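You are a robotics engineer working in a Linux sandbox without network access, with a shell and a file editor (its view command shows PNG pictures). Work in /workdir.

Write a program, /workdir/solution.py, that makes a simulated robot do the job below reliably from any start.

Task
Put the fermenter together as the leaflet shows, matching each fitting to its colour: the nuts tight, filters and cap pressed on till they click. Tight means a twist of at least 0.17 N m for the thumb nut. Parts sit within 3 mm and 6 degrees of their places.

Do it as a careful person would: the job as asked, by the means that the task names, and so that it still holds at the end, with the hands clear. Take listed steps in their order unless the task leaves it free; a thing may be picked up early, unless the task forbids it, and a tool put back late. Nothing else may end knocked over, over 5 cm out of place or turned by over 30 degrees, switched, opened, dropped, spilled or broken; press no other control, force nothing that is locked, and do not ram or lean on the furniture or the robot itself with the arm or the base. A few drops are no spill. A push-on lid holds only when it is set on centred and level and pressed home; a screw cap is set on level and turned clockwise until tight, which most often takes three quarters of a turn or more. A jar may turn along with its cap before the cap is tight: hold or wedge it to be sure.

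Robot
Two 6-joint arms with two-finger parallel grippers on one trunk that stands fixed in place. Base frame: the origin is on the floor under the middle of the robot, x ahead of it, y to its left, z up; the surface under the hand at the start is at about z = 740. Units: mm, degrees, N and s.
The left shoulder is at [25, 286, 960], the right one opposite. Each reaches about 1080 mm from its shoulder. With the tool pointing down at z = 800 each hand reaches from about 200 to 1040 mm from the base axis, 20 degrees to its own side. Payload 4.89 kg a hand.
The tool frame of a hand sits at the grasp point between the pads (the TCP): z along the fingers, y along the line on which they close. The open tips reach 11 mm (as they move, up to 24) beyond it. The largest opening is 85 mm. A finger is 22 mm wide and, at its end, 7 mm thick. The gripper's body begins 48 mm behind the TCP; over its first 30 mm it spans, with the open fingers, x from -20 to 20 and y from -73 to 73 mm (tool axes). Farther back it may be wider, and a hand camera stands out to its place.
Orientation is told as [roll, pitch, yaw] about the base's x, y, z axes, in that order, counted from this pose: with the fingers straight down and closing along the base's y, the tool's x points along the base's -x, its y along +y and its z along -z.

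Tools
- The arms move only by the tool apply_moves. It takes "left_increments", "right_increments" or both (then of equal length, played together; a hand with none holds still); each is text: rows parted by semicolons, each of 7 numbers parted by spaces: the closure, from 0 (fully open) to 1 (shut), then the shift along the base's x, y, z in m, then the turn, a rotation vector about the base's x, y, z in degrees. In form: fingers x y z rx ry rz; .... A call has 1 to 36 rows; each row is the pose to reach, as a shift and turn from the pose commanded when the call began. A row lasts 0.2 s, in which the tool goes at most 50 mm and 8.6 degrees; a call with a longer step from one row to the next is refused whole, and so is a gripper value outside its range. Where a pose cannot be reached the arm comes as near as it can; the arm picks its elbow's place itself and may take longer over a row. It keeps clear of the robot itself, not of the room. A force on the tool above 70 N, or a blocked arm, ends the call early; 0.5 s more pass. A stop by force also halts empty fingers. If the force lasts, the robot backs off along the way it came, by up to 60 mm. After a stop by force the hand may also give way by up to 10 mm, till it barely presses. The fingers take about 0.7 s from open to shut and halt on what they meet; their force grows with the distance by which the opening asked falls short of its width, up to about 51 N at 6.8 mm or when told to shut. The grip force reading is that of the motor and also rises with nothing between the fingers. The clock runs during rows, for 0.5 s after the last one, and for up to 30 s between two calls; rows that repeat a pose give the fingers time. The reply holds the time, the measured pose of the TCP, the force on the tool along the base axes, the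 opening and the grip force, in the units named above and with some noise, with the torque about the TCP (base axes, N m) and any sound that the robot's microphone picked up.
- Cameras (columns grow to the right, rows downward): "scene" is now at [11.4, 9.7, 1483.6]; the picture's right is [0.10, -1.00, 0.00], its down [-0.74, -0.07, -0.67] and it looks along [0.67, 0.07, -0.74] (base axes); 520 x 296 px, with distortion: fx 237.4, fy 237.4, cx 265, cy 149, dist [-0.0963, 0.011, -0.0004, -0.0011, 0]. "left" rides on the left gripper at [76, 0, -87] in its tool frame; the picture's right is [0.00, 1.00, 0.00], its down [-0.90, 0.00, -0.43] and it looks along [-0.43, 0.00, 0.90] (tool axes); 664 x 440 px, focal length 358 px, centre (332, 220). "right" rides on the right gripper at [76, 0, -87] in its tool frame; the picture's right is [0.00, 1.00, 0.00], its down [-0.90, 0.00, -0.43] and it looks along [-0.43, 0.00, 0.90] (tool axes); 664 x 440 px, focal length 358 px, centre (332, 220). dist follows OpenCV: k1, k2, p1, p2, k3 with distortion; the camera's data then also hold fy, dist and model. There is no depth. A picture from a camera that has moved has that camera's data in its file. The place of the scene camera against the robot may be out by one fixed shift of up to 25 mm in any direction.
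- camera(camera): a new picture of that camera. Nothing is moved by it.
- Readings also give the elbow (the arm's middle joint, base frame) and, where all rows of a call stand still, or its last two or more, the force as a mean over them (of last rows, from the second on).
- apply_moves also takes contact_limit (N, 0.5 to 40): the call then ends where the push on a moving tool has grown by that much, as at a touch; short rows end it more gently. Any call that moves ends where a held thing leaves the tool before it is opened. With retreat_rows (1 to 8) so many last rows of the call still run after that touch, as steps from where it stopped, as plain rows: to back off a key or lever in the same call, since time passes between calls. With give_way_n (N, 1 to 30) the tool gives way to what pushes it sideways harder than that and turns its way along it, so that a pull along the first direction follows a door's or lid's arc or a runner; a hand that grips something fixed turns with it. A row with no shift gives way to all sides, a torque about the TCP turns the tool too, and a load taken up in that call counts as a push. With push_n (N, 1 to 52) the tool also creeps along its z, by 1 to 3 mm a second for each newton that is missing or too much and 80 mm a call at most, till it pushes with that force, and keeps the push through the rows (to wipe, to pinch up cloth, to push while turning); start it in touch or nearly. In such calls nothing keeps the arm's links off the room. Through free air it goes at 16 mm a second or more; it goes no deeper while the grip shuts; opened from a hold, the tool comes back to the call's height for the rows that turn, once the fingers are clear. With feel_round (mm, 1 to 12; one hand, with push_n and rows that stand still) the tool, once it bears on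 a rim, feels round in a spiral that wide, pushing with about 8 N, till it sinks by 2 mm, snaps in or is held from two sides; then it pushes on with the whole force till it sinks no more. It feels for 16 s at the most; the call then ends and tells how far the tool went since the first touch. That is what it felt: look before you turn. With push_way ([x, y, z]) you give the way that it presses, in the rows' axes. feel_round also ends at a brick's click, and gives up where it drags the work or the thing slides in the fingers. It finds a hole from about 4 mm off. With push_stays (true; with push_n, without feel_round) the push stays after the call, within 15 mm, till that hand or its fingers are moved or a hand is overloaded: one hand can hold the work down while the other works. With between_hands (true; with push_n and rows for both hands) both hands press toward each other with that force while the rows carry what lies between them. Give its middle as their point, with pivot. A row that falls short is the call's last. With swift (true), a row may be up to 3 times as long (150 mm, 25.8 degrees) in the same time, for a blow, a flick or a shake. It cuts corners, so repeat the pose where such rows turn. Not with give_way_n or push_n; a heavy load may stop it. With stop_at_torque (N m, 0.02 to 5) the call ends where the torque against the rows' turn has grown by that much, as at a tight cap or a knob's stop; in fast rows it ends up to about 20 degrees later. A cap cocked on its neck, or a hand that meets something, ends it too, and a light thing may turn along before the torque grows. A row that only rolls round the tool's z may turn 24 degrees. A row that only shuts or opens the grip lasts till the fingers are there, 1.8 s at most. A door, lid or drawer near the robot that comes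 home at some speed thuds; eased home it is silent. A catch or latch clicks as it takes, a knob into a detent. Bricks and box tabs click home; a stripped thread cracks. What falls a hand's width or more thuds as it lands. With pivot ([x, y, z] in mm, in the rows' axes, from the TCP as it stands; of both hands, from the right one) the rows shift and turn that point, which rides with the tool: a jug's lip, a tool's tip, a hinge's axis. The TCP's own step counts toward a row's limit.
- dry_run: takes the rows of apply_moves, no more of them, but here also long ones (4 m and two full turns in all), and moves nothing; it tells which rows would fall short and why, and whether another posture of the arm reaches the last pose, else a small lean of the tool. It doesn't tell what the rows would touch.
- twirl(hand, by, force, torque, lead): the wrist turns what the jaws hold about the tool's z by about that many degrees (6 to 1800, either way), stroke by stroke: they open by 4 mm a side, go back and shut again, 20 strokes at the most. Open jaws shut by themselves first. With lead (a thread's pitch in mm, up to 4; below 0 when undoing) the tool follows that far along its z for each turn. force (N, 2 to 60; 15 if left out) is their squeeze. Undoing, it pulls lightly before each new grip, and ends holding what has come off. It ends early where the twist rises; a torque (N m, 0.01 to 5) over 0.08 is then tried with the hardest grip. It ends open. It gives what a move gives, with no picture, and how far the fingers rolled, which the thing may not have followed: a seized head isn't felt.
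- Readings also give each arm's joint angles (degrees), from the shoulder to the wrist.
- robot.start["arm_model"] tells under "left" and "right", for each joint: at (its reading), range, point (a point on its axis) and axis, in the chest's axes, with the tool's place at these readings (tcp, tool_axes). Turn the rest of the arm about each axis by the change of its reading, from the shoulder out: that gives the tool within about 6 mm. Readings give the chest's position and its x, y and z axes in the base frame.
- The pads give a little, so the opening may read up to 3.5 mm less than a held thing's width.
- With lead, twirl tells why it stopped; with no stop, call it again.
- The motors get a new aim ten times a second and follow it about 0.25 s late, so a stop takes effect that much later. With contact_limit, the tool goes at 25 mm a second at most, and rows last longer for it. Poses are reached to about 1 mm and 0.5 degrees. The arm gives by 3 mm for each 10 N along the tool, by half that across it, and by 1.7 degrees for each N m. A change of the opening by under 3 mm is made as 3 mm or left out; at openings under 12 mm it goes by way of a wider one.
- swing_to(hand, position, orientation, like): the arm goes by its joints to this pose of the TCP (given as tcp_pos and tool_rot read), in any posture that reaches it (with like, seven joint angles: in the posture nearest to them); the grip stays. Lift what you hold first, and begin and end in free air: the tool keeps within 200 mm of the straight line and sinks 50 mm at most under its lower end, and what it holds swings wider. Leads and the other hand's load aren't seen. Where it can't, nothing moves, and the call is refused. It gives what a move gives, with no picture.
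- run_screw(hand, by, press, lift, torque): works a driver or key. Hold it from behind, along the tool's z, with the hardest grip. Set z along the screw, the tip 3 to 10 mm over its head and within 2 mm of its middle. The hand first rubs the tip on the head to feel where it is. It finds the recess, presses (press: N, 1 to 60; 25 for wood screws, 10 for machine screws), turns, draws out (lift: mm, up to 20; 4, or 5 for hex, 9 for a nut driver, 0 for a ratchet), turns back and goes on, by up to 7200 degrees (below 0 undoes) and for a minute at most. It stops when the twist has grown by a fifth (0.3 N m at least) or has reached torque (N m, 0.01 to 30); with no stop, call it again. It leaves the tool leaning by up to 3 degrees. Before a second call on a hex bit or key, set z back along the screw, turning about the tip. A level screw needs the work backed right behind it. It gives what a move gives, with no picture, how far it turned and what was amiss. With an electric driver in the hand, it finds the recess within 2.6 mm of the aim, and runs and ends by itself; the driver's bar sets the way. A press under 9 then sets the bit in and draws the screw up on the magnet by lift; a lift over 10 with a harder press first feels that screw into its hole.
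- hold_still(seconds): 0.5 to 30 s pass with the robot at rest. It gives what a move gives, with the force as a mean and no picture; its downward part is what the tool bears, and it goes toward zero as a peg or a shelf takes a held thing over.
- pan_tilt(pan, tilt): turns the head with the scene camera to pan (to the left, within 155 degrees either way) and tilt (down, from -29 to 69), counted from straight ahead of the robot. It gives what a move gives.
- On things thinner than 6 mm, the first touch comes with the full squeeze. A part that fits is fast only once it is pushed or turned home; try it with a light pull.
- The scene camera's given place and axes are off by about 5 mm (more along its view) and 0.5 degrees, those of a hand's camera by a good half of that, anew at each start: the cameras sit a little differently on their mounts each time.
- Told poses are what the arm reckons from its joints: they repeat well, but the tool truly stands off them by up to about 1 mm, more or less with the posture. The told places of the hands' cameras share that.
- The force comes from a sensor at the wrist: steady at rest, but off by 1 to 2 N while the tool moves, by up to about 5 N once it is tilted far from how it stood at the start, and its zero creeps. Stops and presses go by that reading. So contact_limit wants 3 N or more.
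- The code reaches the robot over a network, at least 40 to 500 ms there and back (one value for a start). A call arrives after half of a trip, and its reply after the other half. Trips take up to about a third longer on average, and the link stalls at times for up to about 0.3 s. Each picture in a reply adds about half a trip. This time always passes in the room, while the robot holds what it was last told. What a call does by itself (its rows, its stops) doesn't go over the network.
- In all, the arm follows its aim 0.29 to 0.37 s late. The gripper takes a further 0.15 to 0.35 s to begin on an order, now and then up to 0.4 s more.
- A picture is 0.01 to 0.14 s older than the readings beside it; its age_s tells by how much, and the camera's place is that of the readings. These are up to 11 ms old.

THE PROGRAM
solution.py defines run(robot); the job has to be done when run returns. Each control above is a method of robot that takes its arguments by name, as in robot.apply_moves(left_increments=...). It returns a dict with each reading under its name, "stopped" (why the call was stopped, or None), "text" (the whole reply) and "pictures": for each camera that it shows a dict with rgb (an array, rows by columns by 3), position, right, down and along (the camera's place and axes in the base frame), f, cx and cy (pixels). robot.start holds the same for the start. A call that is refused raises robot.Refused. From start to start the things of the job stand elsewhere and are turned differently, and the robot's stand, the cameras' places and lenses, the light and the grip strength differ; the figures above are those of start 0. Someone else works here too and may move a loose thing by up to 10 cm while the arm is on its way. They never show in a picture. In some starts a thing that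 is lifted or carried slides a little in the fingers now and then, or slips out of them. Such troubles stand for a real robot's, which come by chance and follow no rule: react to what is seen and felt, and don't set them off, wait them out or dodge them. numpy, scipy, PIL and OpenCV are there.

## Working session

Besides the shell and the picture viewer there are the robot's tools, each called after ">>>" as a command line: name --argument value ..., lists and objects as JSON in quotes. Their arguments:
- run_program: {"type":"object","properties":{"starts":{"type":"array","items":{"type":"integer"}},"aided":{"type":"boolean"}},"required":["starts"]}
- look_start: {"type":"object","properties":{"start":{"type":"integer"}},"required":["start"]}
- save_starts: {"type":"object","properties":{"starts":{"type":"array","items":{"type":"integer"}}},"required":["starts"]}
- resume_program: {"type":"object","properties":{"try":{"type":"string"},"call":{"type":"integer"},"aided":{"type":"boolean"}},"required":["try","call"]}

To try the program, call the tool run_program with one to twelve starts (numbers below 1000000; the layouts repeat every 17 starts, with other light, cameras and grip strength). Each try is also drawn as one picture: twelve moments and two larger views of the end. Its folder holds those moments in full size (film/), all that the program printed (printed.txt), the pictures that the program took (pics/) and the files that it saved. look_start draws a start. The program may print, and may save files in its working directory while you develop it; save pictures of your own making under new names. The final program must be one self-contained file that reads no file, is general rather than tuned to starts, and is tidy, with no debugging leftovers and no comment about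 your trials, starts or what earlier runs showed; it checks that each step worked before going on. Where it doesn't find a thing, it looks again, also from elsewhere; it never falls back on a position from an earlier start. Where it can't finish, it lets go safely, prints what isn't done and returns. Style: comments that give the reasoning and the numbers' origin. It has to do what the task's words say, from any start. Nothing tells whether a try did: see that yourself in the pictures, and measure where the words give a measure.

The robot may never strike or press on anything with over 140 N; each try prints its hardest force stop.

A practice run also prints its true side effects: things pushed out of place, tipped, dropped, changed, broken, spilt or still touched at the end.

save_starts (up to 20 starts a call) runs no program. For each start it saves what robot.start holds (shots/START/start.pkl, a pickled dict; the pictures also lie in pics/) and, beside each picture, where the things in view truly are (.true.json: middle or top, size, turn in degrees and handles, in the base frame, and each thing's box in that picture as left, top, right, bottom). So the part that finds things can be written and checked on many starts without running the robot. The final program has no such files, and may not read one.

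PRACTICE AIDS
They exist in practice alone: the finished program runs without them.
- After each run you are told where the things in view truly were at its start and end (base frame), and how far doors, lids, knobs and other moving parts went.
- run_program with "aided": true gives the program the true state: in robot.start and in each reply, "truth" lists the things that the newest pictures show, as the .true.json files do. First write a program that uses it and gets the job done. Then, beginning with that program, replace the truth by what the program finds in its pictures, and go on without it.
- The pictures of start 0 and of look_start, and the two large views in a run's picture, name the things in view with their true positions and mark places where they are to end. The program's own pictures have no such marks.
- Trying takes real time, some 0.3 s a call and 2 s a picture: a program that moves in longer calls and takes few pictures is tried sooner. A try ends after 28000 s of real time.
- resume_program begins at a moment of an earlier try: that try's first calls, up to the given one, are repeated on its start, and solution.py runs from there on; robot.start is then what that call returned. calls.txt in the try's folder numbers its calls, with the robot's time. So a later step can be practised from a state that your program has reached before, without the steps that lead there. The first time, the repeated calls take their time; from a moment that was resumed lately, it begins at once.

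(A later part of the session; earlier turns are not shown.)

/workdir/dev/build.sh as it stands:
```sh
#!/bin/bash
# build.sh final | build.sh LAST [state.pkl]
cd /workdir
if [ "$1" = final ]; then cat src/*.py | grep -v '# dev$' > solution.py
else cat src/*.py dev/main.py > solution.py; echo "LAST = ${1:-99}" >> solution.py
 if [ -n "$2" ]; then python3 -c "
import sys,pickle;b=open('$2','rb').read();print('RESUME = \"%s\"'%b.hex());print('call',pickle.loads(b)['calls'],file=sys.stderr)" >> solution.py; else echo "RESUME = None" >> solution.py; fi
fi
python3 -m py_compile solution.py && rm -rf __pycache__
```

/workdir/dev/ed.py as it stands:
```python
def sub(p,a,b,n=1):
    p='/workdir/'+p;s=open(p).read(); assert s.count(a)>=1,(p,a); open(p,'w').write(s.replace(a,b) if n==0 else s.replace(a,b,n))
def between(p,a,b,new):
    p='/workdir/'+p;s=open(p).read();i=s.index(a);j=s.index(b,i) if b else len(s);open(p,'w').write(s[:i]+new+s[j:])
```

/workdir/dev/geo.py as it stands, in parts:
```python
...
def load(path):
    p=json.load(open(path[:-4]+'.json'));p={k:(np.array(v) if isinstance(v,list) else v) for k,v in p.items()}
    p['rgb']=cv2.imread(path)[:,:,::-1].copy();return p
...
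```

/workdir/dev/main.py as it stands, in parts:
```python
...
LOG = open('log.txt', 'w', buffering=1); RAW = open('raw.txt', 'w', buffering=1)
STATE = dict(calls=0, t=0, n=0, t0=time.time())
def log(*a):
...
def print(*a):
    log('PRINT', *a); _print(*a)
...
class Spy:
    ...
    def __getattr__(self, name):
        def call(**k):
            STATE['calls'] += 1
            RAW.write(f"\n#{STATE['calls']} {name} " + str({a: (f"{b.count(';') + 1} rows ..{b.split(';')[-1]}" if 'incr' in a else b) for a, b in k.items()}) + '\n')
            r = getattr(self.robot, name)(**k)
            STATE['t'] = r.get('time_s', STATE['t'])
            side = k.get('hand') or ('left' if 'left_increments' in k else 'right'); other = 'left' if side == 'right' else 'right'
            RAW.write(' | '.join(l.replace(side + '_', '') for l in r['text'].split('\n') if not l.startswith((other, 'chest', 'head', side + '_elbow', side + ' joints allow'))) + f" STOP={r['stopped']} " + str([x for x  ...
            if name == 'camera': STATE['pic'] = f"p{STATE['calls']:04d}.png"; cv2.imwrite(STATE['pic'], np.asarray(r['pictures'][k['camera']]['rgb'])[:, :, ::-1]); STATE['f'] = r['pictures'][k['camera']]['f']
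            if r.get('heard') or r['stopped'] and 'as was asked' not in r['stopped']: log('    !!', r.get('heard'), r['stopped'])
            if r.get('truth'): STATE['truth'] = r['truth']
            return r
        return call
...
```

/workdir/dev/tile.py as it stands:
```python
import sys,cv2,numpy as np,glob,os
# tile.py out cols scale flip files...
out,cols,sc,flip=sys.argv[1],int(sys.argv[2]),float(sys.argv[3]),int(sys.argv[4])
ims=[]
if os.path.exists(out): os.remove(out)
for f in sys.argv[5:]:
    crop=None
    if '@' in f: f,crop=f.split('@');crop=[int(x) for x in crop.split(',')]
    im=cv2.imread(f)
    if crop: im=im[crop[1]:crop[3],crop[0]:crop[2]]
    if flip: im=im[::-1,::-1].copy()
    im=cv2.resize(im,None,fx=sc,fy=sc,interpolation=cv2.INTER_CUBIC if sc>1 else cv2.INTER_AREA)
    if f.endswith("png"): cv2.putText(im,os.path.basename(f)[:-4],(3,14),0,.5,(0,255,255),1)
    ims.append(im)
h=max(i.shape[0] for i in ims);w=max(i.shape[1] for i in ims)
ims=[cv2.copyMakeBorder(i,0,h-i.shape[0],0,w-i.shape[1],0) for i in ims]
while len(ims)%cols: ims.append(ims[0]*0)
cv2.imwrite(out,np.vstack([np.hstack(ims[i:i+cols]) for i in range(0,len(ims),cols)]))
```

View /workdir/v/a.png

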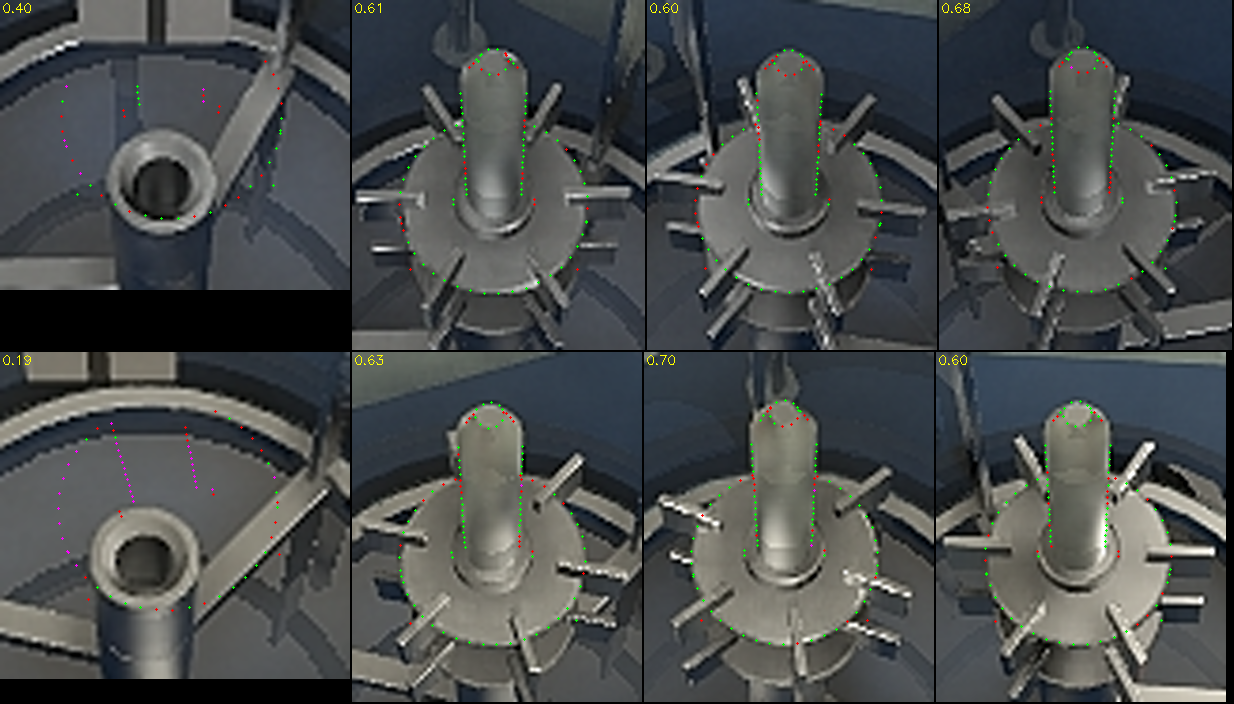

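```bash
cd /workdir/dev && python3 - <<'EOF'
from ed import *
sub('dev/main.py', "            if r.get('truth'): STATE['truth'] = r['truth']\n", "            if r.get('truth') and name == 'camera': TRUTH.write(json.dumps([STATE['calls'], r['truth']]) + '\\n')\n")
sub('dev/main.py', "STATE = dict(", "TRUTH = open('truth.txt', 'w', buffering=1)\nSTATE = dict(")
EOF
cd ..; dev/build.sh
```

```text
(no output)
```

>>> run_program --starts '[109,106,112,117]' --aided true

```text
start 109: the program ran to its end; ended at 732 s after 249 calls; force stops 0; side effects: none; picture: runs/013_start109/film.png
truly, at the start (base frame, mm): fermenter stand middle [831.0, -63.0, 809.0], turned 77.0 degrees; glass vessel middle [879.0, 165.0, 788.0], turned -77.0 degrees; baffle cage middle [1007.0, 362.0, 783.0], turned 110.0 degrees; stirrer middle [681.0, 184.0, 755.0], turned -159.0 degrees; gasket middle [706.0, 195.0, 743.0], turned -81.0 degrees; head plate middle [738.0, 387.0, 754.0], turned -8.0 degrees; exhaust cooler middle [817.0, -211.0, 869.0], turned -97.0 degrees; acidity probe middle [812.0, -255.0, 828.0], turned -97.0 degrees; sampling pipe middle [807.0, -299.0, 830.0], turned -97.0 degrees; temperature probe middle [802.0, -343.0, 827.0], turned -97.0 degrees; oxygen probe middle [797.0, -386.0, 828.0], turned -97.0 degrees; air pipe middle [792.0, -430.0, 820.0], turned -97.0 degrees; stirrer motor middle [635.0, -366.0, 781.0], turned -93.0 degrees; thumb nut middle [608.0, -192.0, 747.0], turned -80.0 degrees; thumb nut middle [483.0, -368.0, 747.0], turned 173.0 degrees; thumb nut middle [680.0, 26.0, 747.0], turned -168.0 degrees
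truly, at the end (base frame, mm): fermenter stand middle [831.0, -63.0, 809.0], turned 77.0 degrees; glass vessel middle [832.0, -62.0, 807.0], turned -171.0 degrees; baffle cage middle [833.0, -62.0, 807.0], turned 70.0 degrees; stirrer middle [833.0, -63.0, 837.0], turned 162.0 degrees; gasket middle [832.0, -62.0, 855.0], turned -94.0 degrees; head plate middle [741.0, 386.0, 754.0], turned -9.0 degrees; exhaust cooler middle [817.0, -211.0, 869.0], turned -97.0 degrees; acidity probe middle [812.0, -255.0, 828.0], turned -97.0 degrees; sampling pipe middle [807.0, -299.0, 830.0], turned -97.0 degrees; temperature probe middle [802.0, -343.0, 827.0], turned -97.0 degrees; oxygen probe middle [797.0, -386.0, 828.0], turned -97.0 degrees; air pipe middle [792.0, -430.0, 820.0], turned -97.0 degrees; stirrer motor middle [635.0, -366.0, 781.0], turned -93.0 degrees; thumb nut middle [608.0, -192.0, 747.0], turned -80.0 degrees; thumb nut middle [483.0, -368.0, 747.0], turned 173.0 degrees; thumb nut middle [680.0, 26.0, 747.0], turned -168.0 degrees
Trying again: the cage no longer lay as it had been seen.
Trying again: the fermenter no longer stood where it had been seen.
Trying again: the fermenter no longer stood where it had been seen.
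Trying again: the fermenter no longer stood where it had been seen.
Trying again: the fermenter no longer stood where it had been seen.
Trying again: the fermenter no longer stood where it had been seen.
FAILED ^^^^^
  File "solution.py", line 1515, in carry
    self.set_down(plan, base)
    ~~~~~~~~~~~~~^^^^^^^^^^^^
  File "solution.py", line 1497, in set_down
    raise Setback("the fermenter no longer stood where it had been seen")
<run_path>.Setback: the fermenter no longer stood where it had been seen

start 106: the program ran to its end; ended at 1488 s after 720 calls; force stops 0; side effects: none; picture: runs/013_start106/film.png
truly, at the start (base frame, mm): fermenter stand middle [745.0, 257.0, 812.0], turned -76.0 degrees; glass vessel middle [808.0, 452.0, 791.0], turned -74.0 degrees; baffle cage middle [746.0, 582.0, 786.0], turned -109.0 degrees; stirrer middle [607.0, 88.0, 758.0], turned 112.0 degrees; gasket middle [584.0, 401.0, 746.0], turned -79.0 degrees; head plate middle [542.0, 563.0, 757.0], turned -95.0 degrees; exhaust cooler middle [866.0, 63.0, 872.0], turned -89.0 degrees; acidity probe middle [867.0, 19.0, 831.0], turned -89.0 degrees; sampling pipe middle [868.0, -25.0, 833.0], turned -89.0 degrees; temperature probe middle [868.0, -69.0, 830.0], turned -89.0 degrees; oxygen probe middle [869.0, -113.0, 831.0], turned -89.0 degrees; air pipe middle [870.0, -157.0, 823.0], turned -89.0 degrees; stirrer motor middle [771.0, -184.0, 784.0], turned -62.0 degrees; thumb nut middle [624.0, 251.0, 750.0], turned -178.0 degrees; thumb nut middle [718.0, -211.0, 750.0], turned 136.0 degrees; thumb nut middle [554.0, 261.0, 750.0], turned 44.0 degrees
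truly, at the end (base frame, mm): fermenter stand middle [710.0, 253.0, 812.0], turned -69.0 degrees; glass vessel middle [710.0, 253.0, 810.0], turned -73.0 degrees; baffle cage middle [710.0, 252.0, 810.0], turned -72.0 degrees; stirrer middle [710.0, 253.0, 840.0], turned 81.0 degrees; head plate middle [708.0, 252.0, 879.0], turned -70.0 degrees; exhaust cooler middle [733.0, 279.0, 896.0], turned -68.0 degrees; acidity probe middle [677.0, 259.0, 855.0], turned -68.0 degrees; sampling pipe middle [699.0, 285.0, 857.0], turned -148.0 degrees; temperature probe middle [722.0, 222.0, 854.0], turned -108.0 degrees; oxygen probe middle [689.0, 227.0, 855.0], turned -118.0 degrees; air pipe middle [744.0, 248.0, 847.0], turned -49.0 degrees; stirrer motor middle [771.0, -184.0, 784.0], turned -62.0 degrees; thumb nut middle [670.0, 194.0, 878.0], turned -87.0 degrees; thumb nut middle [728.0, 323.0, 878.0], turned -99.0 degrees; thumb nut middle [641.0, 271.0, 878.0], turned 169.0 degrees; thumb nut middle [770.0, 213.0, 877.0], turned -86.0 degrees
Trying again: the fermenter no longer stood where it had been seen.
Trying again: the fermenter no longer stood where it had been seen.
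Trying again: a move was refused (row 1 steps farther than a row can; nothing moved).
Trying again: the left hand did not arrive (stopped in row 6 (left hand): the held thing left the tool; the commanded pose is now the measured one).
Trying again: the left hand did not arrive (it stands off its aim).
Trying again: the left hand did not arrive (it stands off its aim).
Trying again: the left hand did not arrive (it stands off its aim).
Trying again: the left hand did not arrive (it stands off its aim).
Trying again: the left hand did not arrive (it stands off its aim).
FAILED y", line 1165, in travel
    arm.move(up, gap, over, goal)
    ~~~~~~~~^^^^^^^^^^^^^^^^^^^^^
  File "solution.py", line 840, in move
    raise Setback(f"the {self.side} hand did not arrive ({stop or 'it stands off its aim'})")
<run_path>.Setback: the left hand did not arrive (it stands off its aim)

start 112: the program ran to its end; ended at 119 s after 66 calls; force stops 0; side effects: none; picture: runs/013_start112/film.png
truly, at the start (base frame, mm): fermenter stand middle [647.0, -576.0, 821.0], turned -26.0 degrees; glass vessel middle [788.0, -431.0, 800.0], turned 37.0 degrees; baffle cage middle [936.0, -363.0, 795.0], turned -120.0 degrees; stirrer middle [708.0, -299.0, 768.0], turned 148.0 degrees; gasket middle [608.0, -342.0, 755.0], turned 135.0 degrees; head plate middle [840.0, -200.0, 766.0], turned -117.0 degrees; exhaust cooler middle [553.0, -718.0, 881.0], turned -128.0 degrees; acidity probe middle [526.0, -753.0, 840.0], turned -128.0 degrees; sampling pipe middle [499.0, -787.0, 842.0], turned -128.0 degrees; temperature probe middle [472.0, -822.0, 839.0], turned -128.0 degrees; oxygen probe middle [445.0, -857.0, 840.0], turned -128.0 degrees; air pipe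 middle [418.0, -892.0, 832.0], turned -128.0 degrees; stirrer motor middle [443.0, -703.0, 793.0], turned 156.0 degrees; thumb nut middle [332.0, -547.0, 759.0], turned 33.0 degrees; thumb nut middle [457.0, -476.0, 759.0], turned 39.0 degrees; thumb nut middle [483.0, -440.0, 759.0], turned 145.0 degrees
truly, at the end (base frame, mm): fermenter stand middle [647.0, -576.0, 821.0], turned -26.0 degrees; glass vessel middle [788.0, -431.0, 800.0], turned 37.0 degrees; baffle cage middle [936.0, -363.0, 795.0], turned -120.0 degrees; stirrer middle [708.0, -299.0, 768.0], turned 148.0 degrees; gasket middle [608.0, -342.0, 755.0], turned 135.0 degrees; head plate middle [840.0, -200.0, 766.0], turned -117.0 degrees; exhaust cooler middle [553.0, -718.0, 881.0], turned -128.0 degrees; acidity probe middle [526.0, -753.0, 840.0], turned -128.0 degrees; sampling pipe middle [499.0, -787.0, 842.0], turned -128.0 degrees; temperature probe middle [472.0, -822.0, 839.0], turned -128.0 degrees; oxygen probe middle [445.0, -857.0, 840.0], turned -128.0 degrees; air pipe middle [418.0, -892.0, 832.0], turned -128.0 degrees; stirrer motor middle [443.0, -703.0, 793.0], turned 156.0 degrees; thumb nut middle [332.0, -547.0, 759.0], turned 33.0 degrees; thumb nut middle [457.0, -476.0, 759.0], turned 39.0 degrees; thumb nut middle [483.0, -440.0, 759.0], turned 145.0 degrees
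Trying again: the left hand did not arrive (stopped in row 5 (left hand): the arm was blocked (hand on something outside); the commanded pose is now the measured one).
Trying again: the left hand did not arrive (stopped in row 5 (left hand): the arm was blocked; the commanded pose is now the measured one).
Trying again: the left hand did not arrive (stopped in row 5 (left hand): the arm was blocked; the commanded pose is now the measured one).
Trying again: the left hand did not arrive (stopped in row 5 (left hand): the arm was blocked; the commanded pose is now the measured one).
Trying again: the left hand did not arrive (stopped in row 5 (left hand): the arm was blocked; the commanded pose is now the measured one).
FAILED ^^^^^^^^^^^^^^^^^^^^
  File "solution.py", line 840, in move
    raise Setback(f"the {self.side} hand did not arrive ({stop or 'it stands off its aim'})")
<run_path>.Setback: the left hand did not arrive (stopped in row 5 (left hand): the arm was blocked; the commanded pose is now the measured one)

start 117: the program ran to its end; ended at 2070 s after 1135 calls; force stops 0; side effects: none; picture: runs/013_start117/film.png
truly, at the start (base frame, mm): fermenter stand middle [684.0, -83.0, 812.0], turned -106.0 degrees; glass vessel middle [769.0, 98.0, 791.0], turned -92.0 degrees; baffle cage middle [850.0, 310.0, 786.0], turned 154.0 degrees; stirrer middle [496.0, -189.0, 758.0], turned -4.0 degrees; gasket middle [526.0, 2.0, 746.0], turned 80.0 degrees; head plate middle [589.0, 250.0, 757.0], turned 126.0 degrees; exhaust cooler middle [716.0, -230.0, 872.0], turned -104.0 degrees; acidity probe middle [705.0, -273.0, 831.0], turned -104.0 degrees; sampling pipe middle [695.0, -315.0, 833.0], turned -104.0 degrees; temperature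 probe middle [685.0, -358.0, 830.0], turned -104.0 degrees; oxygen probe middle [674.0, -401.0, 831.0], turned -104.0 degrees; air pipe middle [664.0, -444.0, 823.0], turned -104.0 degrees; stirrer motor middle [705.0, -550.0, 784.0], turned 179.0 degrees; thumb nut middle [588.0, 87.0, 750.0], turned 6.0 degrees; thumb nut middle [577.0, -342.0, 750.0], turned -166.0 degrees; thumb nut middle [488.0, -336.0, 750.0], turned -112.0 degrees
truly, at the end (base frame, mm): fermenter stand middle [680.0, -58.0, 812.0], turned -98.0 degrees; glass vessel middle [680.0, -57.0, 809.0], turned -80.0 degrees; baffle cage middle [680.0, -58.0, 809.0], turned 136.0 degrees; stirrer middle [680.0, -58.0, 839.0], turned 63.0 degrees; head plate middle [678.0, -58.0, 878.0], turned -98.0 degrees; exhaust cooler middle [713.0, -46.0, 895.0], turned -122.0 degrees; acidity probe middle [654.0, -37.0, 855.0], turned -52.0 degrees; sampling pipe middle [686.0, -25.0, 856.0], turned -52.0 degrees; temperature probe middle [676.0, -92.0, 854.0], turned -61.0 degrees; oxygen probe middle [649.0, -70.0, 855.0], turned -162.0 degrees; air pipe middle [708.0, -80.0, 846.0], turned -32.0 degrees; thumb nut middle [713.0, -123.0, 877.0], turned 122.0 degrees; thumb nut middle [616.0, -91.0, 877.0], turned 1.0 degrees; thumb nut middle [628.0, -9.0, 877.0], turned -123.0 degrees; thumb nut middle [730.0, -6.0, 877.0], turned 124.0 degrees; air filter middle [472.0, -455.0, 752.0], turned 133.0 degrees
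Trying again: the nut slipped out of the fingers.
Trying again: a nut keeps turning without getting tight.
Trying again: a move was refused (row 1 steps farther than a row can; nothing moved).
Trying again: the right hand did not arrive (stopped in row 5 (right hand): the held thing left the tool; the commanded pose is now the measured one).
Trying again: a move was refused (row 1 steps farther than a row can; nothing moved).
Trying again: the right hand did not arrive (stopped in row 10 (right hand): the held thing left the tool; the commanded pose is now the measured one).
Trying again: the right hand did not arrive (it stands off its aim).
Trying again: the right hand did not arrive (it stands off its aim).
Trying again: the right hand did not arrive (it stands off its aim).
Trying again: the right hand did not arrive (it stands off its aim).
Trying again: the right hand did not arrive (it stands off its aim).
FAILED ", line 1165, in travel
    arm.move(up, gap, over, goal)
    ~~~~~~~~^^^^^^^^^^^^^^^^^^^^^
  File "solution.py", line 840, in move
    raise Setback(f"the {self.side} hand did not arrive ({stop or 'it stands off its aim'})")
<run_path>.Setback: the right hand did not arrive (it stands off its aim)
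```

```bash
cd /workdir; python3 dev/tile.py v/a.png 3 1 0 runs/013_start112/pics/000_scene.png runs/013_start112/pics/000_left.png runs/013_start112/pics/000_right.png; head -c 1800 runs/013_start112/raw.txt; cat runs/013_start112/pics/000_scene.json
```

```text
#1 apply_moves {'left_increments': '19 rows .. 0.00000 -0.00150 0.61523 0.03410 0.00000 0.00000 0.00000'}
time_s: 4.7 | tcp_pos: [379.7, 546.4, 1120.0] | tool_rot: [0.0, 0.0, 0.0] | contact_force: [0.6, -0.1, -0.4] | mean force: [0.53, 0.12, -0.1] | ft_torque: [0.02, 0.06, 0.0] | finger_gap: 85.1 | gripper_force: 0.0 | joint angles: [-44.5, -24.3, 0.0, 112.2, 87.8, 90.0, -44.5] STOP=None []

#2 apply_moves {'right_increments': '15 rows .. 0.00000 0.17280 0.37493 -0.01330 0.00000 0.00000 0.00000'}
time_s: 8.6 | tcp_pos: [380.1, -545.4, 1120.0] | tool_rot: [0.0, 0.0, 0.0] | contact_force: [0.3, 0.0, 0.4] | mean force: [0.38, 0.23, 0.32] | ft_torque: [-0.01, 0.04, 0.0] | finger_gap: 85.1 | gripper_force: 0.0 | joint angles: [-44.4, -24.3, 0.0, 112.2, 87.9, 90.0, -44.3] STOP=None []

#3 apply_moves {'left_increments': '3 rows .. 0.00000 0.00009 -0.00008 0.00000 0.00000 0.00000 0.00000'}
time_s: 10.2 | tcp_pos: [379.7, 546.4, 1120.0] | tool_rot: [0.0, 0.0, 0.0] | contact_force: [0.2, -0.1, 0.2] | mean force: [0.17, -0.05, 0.22] | ft_torque: [0.02, -0.01, -0.01] | finger_gap: 85.1 | gripper_force: 0.0 | joint angles: [-44.5, -24.3, 0.0, 112.1, 87.8, 90.0, -44.5] STOP=None []

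#4 camera {'camera': 'left'}
taken STOP=None ['taken']

#5 apply_moves {'right_increments': '3 rows .. 0.00000 -0.00003 -0.00014 0.00000 0.00000 0.00000 0.00000'}
time_s: 12.1 | tcp_pos: [380.1, -545.4, 1120.0] | tool_rot: [0.0, 0.0, 0.0] | contact_force: [0.3, -0.1, 0.6] | mean force: [0.26, -0.12, 0.46] | ft_torque: [0.0, 0.03, 0.0] | finger_gap: 85.1 | gripper_force: 0.1 | joint angles: [-44.4, -24.3, 0.0, 112.2, 87.9, 90.0, -44.3] STOP=None []

#6 camera {'camera': 'right'}
taken STOP=None ['taken']

#7 apply_moves {'left_increments': '12 rows .. 0.00000 0.08430 -0.24562 -0.04500 -0.15130 9.99924 1.{"position": [-11.1, -74.3, 1495.3], "right": [-0.7045, -0.7097, 0.0], "down": [-0.4693, 0.4658, -0.7502], "along": [0.5324, -0.5285, -0.6612], "f": 228.0, "cx": 265.0, "cy": 149.0, "fy": 228.0, "dist": [-0.0963, 0.011, -0.0004, -0.0011, 0], "model": "radial", "age_s": 0.111}
```

View /workdir/v/a.png

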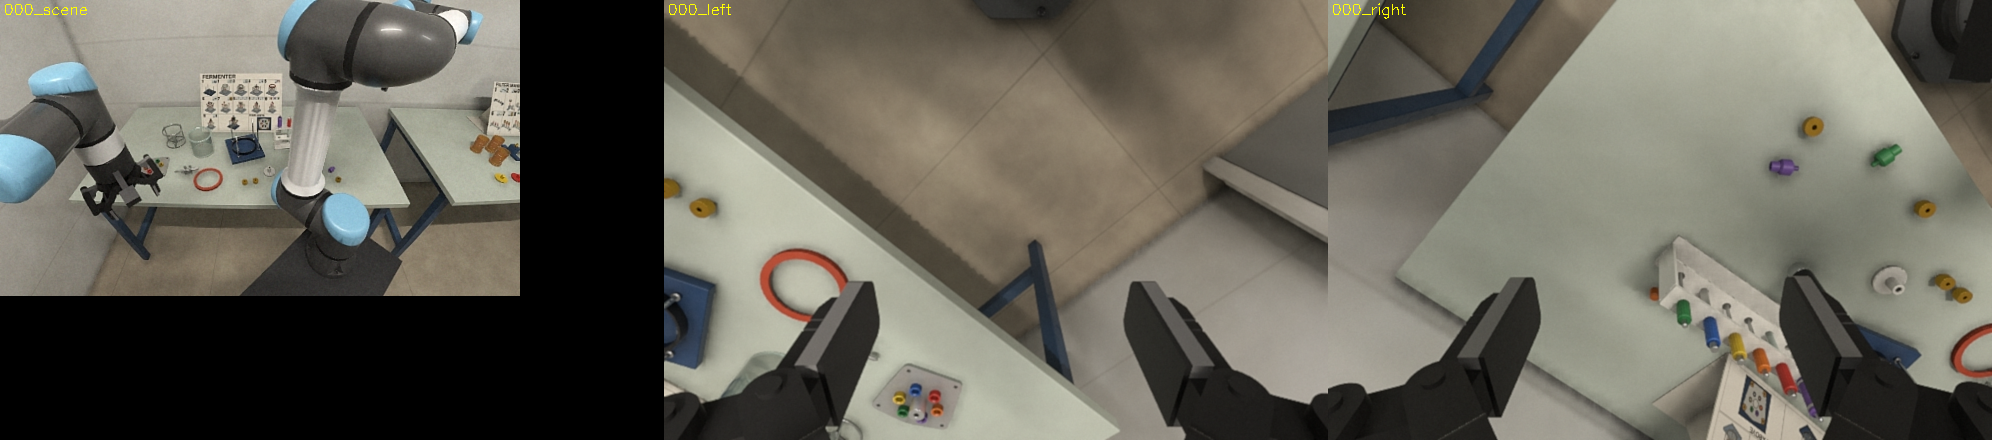

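>>> save_starts --starts '[112,100,101,102,103,104,105,107,108,110,111,113,114,115,116,118,119,120,121,122]'

```text
shots/112: start.pkl, pics/000_scene.true.json, pics/000_right.true.json, pics/000_left.true.json
shots/100: start.pkl, pics/000_scene.true.json, pics/000_right.true.json, pics/000_left.true.json
shots/101: start.pkl, pics/000_scene.true.json, pics/000_right.true.json, pics/000_left.true.json
shots/102: start.pkl, pics/000_scene.true.json, pics/000_right.true.json, pics/000_left.true.json
shots/103: start.pkl, pics/000_scene.true.json, pics/000_right.true.json, pics/000_left.true.json
shots/104: start.pkl, pics/000_scene.true.json, pics/000_right.true.json, pics/000_left.true.json
shots/105: start.pkl, pics/000_scene.true.json, pics/000_right.true.json, pics/000_left.true.json
shots/107: start.pkl, pics/000_scene.true.json, pics/000_right.true.json, pics/000_left.true.json
shots/108: start.pkl, pics/000_scene.true.json, pics/000_right.true.json, pics/000_left.true.json
shots/110: start.pkl, pics/000_scene.true.json, pics/000_right.true.json, pics/000_left.true.json
shots/111: start.pkl, pics/000_scene.true.json, pics/000_right.true.json, pics/000_left.true.json
shots/113: start.pkl, pics/000_scene.true.json, pics/000_right.true.json, pics/000_left.true.json
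shots/114: start.pkl, pics/000_scene.true.json, pics/000_right.true.json, pics/000_left.true.json
shots/115: start.pkl, pics/000_scene.true.json, pics/000_right.true.json, pics/000_left.true.json
shots/116: start.pkl, pics/000_scene.true.json, pics/000_right.true.json, pics/000_left.true.json
shots/118: start.pkl, pics/000_scene.true.json, pics/000_right.true.json, pics/000_left.true.json
shots/119: start.pkl, pics/000_scene.true.json, pics/000_right.true.json, pics/000_left.true.json
shots/120: start.pkl, pics/000_scene.true.json, pics/000_right.true.json, pics/000_left.true.json
shots/121: start.pkl, pics/000_scene.true.json, pics/000_right.true.json, pics/000_left.true.json
shots/122: start.pkl, pics/000_scene.true.json, pics/000_right.true.json, pics/000_left.true.json
```

```bash
cd /workdir && cat > dev/t20.py <<'EOF'
import json,glob,numpy as np,pickle,os,sys
rows=[]
for s in sorted(map(int,os.listdir('shots')),key=lambda s:(s%17,s)):
  Q={}
  for f in glob.glob(f'shots/{s}/pics/*.true.json'):
    for t in json.load(open(f))['things']: Q[t['name']]=t['centre']+[t['yaw']]
  d=pickle.load(open(f'shots/{s}/start.pkl','rb'))
  st=Q.get('fermenter stand')
  rows.append((s,st,d))
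seen={}
for s,st,d in rows:
  key=(s%17,round(st[0]/10),round(st[1]/10))
  seen.setdefault(key,[]).append((s,st,d))
for key,v in seen.items():
  s,st,d=v[0]
  print(key[0],[x[0] for x in v] if len(sys.argv)<2 else len(v),'stand',[int(x) for x in st],'bear %.0f'%np.degrees(np.arctan2(st[1],st[0])),'pan',sorted({round(x[2]['head pan, tilt'][0]) for x in v}),'L',np.int0(d['left_tcp_pos']) if 0 else [int(x) for x in d['left_tcp_pos']],'R',[int(x) for x in d['right_tcp_pos']])
EOF
python3 dev/t20.py
```

```text
0 [0, 17, 34, 102, 119] stand [724, 82, 811, -94] bear 6 pan [3, 4, 5, 6, 9] L [538, 156, 1114] R [686, -263, 1043]
1 [1, 18, 103, 120] stand [724, 47, 817, -101] bear 4 pan [-1, 0, 1] L [668, 302, 1076] R [568, -225, 1082]
2 [2, 104, 121] stand [703, 208, 817, -81] bear 16 pan [17, 20, 22] L [559, 247, 1085] R [548, -115, 1112]
3 [3, 105, 122] stand [680, 185, 807, -86] bear 15 pan [9, 14, 16] L [637, 357, 1084] R [541, -146, 1051]
4 [4] stand [745, 257, 807, -76] bear 19 pan [16] L [591, 360, 1011] R [527, -190, 1067]
5 [5, 107] stand [612, 140, 810, -85] bear 13 pan [7, 10] L [507, 236, 1083] R [594, -218, 1087]
6 [6, 108] stand [468, 130, 810, -86] bear 16 pan [15, 16] L [650, 344, 1059] R [663, -353, 1078]
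7 [7, 24, 41] stand [831, -63, 802, 77] bear -4 pan [0, 2] L [574, 196, 1007] R [614, -311, 1104]
8 [8, 110] stand [742, 232, 814, -79] bear 17 pan [16, 20] L [515, 330, 1090] R [420, -544, 1086]
9 [9, 111] stand [684, 406, 809, -68] bear 31 pan [28, 31] L [413, 497, 1063] R [559, 19, 1024]
10 [10, 27] stand [865, 50, 806, 19] bear 3 pan [2] L [544, 133, 1015] R [508, -237, 1045]
10 [112] stand [647, -576, 821, -26] bear -42 pan [-45] L [381, -69, 1085] R [207, -920, 1133]
11 [11, 113] stand [672, 367, 816, 27] bear 29 pan [33, 35] L [407, 538, 1059] R [472, 34, 1093]
12 [12, 114] stand [617, 190, 808, -87] bear 17 pan [19, 22] L [528, 349, 1071] R [535, -168, 1073]
13 [13, 115] stand [779, 124, 803, 4] bear 9 pan [16] L [656, 345, 1047] R [640, -235, 1048]
14 [14, 116] stand [648, -48, 820, -99] bear -4 pan [-7, -3] L [593, 122, 1030] R [474, -450, 1029]
15 [15, 100] stand [684, -83, 818, -106] bear -7 pan [-9, -8] L [559, 42, 1072] R [567, -502, 1052]
16 [16, 101, 118] stand [764, 230, 810, 14] bear 17 pan [17, 23] L [496, 372, 1051] R [542, -141, 1105]
```

>>> save_starts --starts '[44,61,78,95,129,146,163,180,197,214,58,75,92,126,143,160,177,194,211,228]'

```text
shots/44: start.pkl, pics/000_scene.true.json, pics/000_right.true.json, pics/000_left.true.json
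shots/61: start.pkl, pics/000_scene.true.json, pics/000_right.true.json, pics/000_left.true.json
shots/78: start.pkl, pics/000_scene.true.json, pics/000_right.true.json, pics/000_left.true.json
shots/95: start.pkl, pics/000_scene.true.json, pics/000_right.true.json, pics/000_left.true.json
shots/129: start.pkl, pics/000_scene.true.json, pics/000_right.true.json, pics/000_left.true.json
shots/146: start.pkl, pics/000_scene.true.json, pics/000_right.true.json, pics/000_left.true.json
shots/163: start.pkl, pics/000_scene.true.json, pics/000_right.true.json, pics/000_left.true.json
shots/180: start.pkl, pics/000_scene.true.json, pics/000_right.true.json, pics/000_left.true.json
shots/197: start.pkl, pics/000_scene.true.json, pics/000_right.true.json, pics/000_left.true.json
shots/214: start.pkl, pics/000_scene.true.json, pics/000_right.true.json, pics/000_left.true.json
shots/58: start.pkl, pics/000_scene.true.json, pics/000_right.true.json, pics/000_left.true.json
shots/75: start.pkl, pics/000_scene.true.json, pics/000_right.true.json, pics/000_left.true.json
shots/92: start.pkl, pics/000_scene.true.json, pics/000_right.true.json, pics/000_left.true.json
shots/126: start.pkl, pics/000_scene.true.json, pics/000_right.true.json, pics/000_left.true.json
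shots/143: start.pkl, pics/000_scene.true.json, pics/000_right.true.json, pics/000_left.true.json
shots/160: start.pkl, pics/000_scene.true.json, pics/000_right.true.json, pics/000_left.true.json
shots/177: start.pkl, pics/000_scene.true.json, pics/000_right.true.json, pics/000_left.true.json
shots/194: start.pkl, pics/000_scene.true.json, pics/000_right.true.json, pics/000_left.true.json
shots/211: start.pkl, pics/000_scene.true.json, pics/000_right.true.json, pics/000_left.true.json
shots/228: start.pkl, pics/000_scene.true.json, pics/000_right.true.json, pics/000_left.true.json
```

>>> save_starts --starts '[25,42,59,76,21,38,55,72,30,47,64,81,33,50,67,26,43,60,28,45]'

```text
shots/25: start.pkl, pics/000_scene.true.json, pics/000_right.true.json, pics/000_left.true.json
shots/42: start.pkl, pics/000_scene.true.json, pics/000_right.true.json, pics/000_left.true.json
shots/59: start.pkl, pics/000_scene.true.json, pics/000_right.true.json, pics/000_left.true.json
shots/76: start.pkl, pics/000_scene.true.json, pics/000_right.true.json, pics/000_left.true.json
shots/21: start.pkl, pics/000_scene.true.json, pics/000_right.true.json, pics/000_left.true.json
shots/38: start.pkl, pics/000_scene.true.json, pics/000_right.true.json, pics/000_left.true.json
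shots/55: start.pkl, pics/000_scene.true.json, pics/000_right.true.json, pics/000_left.true.json
shots/72: start.pkl, pics/000_scene.true.json, pics/000_right.true.json, pics/000_left.true.json
shots/30: start.pkl, pics/000_scene.true.json, pics/000_right.true.json, pics/000_left.true.json
shots/47: start.pkl, pics/000_scene.true.json, pics/000_right.true.json, pics/000_left.true.json
shots/64: start.pkl, pics/000_scene.true.json, pics/000_right.true.json, pics/000_left.true.json
shots/81: start.pkl, pics/000_scene.true.json, pics/000_right.true.json, pics/000_left.true.json
shots/33: start.pkl, pics/000_scene.true.json, pics/000_right.true.json, pics/000_left.true.json
shots/50: start.pkl, pics/000_scene.true.json, pics/000_right.true.json, pics/000_left.true.json
shots/67: start.pkl, pics/000_scene.true.json, pics/000_right.true.json, pics/000_left.true.json
shots/26: start.pkl, pics/000_scene.true.json, pics/000_right.true.json, pics/000_left.true.json
shots/43: start.pkl, pics/000_scene.true.json, pics/000_right.true.json, pics/000_left.true.json
shots/60: start.pkl, pics/000_scene.true.json, pics/000_right.true.json, pics/000_left.true.json
shots/28: start.pkl, pics/000_scene.true.json, pics/000_right.true.json, pics/000_left.true.json
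shots/45: start.pkl, pics/000_scene.true.json, pics/000_right.true.json, pics/000_left.true.json
```

```bash
cd /workdir && python3 dev/t20.py | grep -E "^(4|7|8|9|10|11|13|16) "
```

```text
4 [4, 21, 38, 55, 72] stand [745, 257, 807, -76] bear 19 pan [12, 14, 16, 18] L [591, 360, 1011] R [527, -190, 1067]
7 [7, 24, 41, 58, 75, 92, 126, 143, 160, 177, 194, 211, 228] stand [831, -63, 802, 77] bear -4 pan [-3, -2, -1, 0, 1, 2, 4] L [574, 196, 1007] R [614, -311, 1104]
8 [8, 25, 42, 59, 76, 110] stand [742, 232, 814, -79] bear 17 pan [12, 13, 14, 16, 19, 20] L [515, 330, 1090] R [420, -544, 1086]
9 [9, 26, 43, 60, 111] stand [684, 406, 809, -68] bear 31 pan [28, 31, 32, 33] L [413, 497, 1063] R [559, 19, 1024]
10 [10, 27, 44, 61, 78, 146, 163, 180, 197, 214] stand [865, 50, 806, 19] bear 3 pan [-5, 1, 2, 4, 6, 7, 9, 14] L [544, 133, 1015] R [508, -237, 1045]
10 [95, 112, 129] stand [647, -576, 814, -26] bear -42 pan [-47, -45, -34] L [472, -39, 1119] R [206, -925, 1051]
11 [11, 28, 45, 113] stand [672, 367, 816, 27] bear 29 pan [26, 28, 33, 35] L [407, 538, 1059] R [472, 34, 1093]
13 [13, 30, 47, 64, 81, 115] stand [779, 124, 803, 4] bear 9 pan [14, 16, 17, 19] L [656, 345, 1047] R [640, -235, 1048]
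16 [16, 33, 50, 67, 101, 118] stand [764, 230, 810, 14] bear 17 pan [17, 21, 22, 23] L [496, 372, 1051] R [542, -141, 1105]
```

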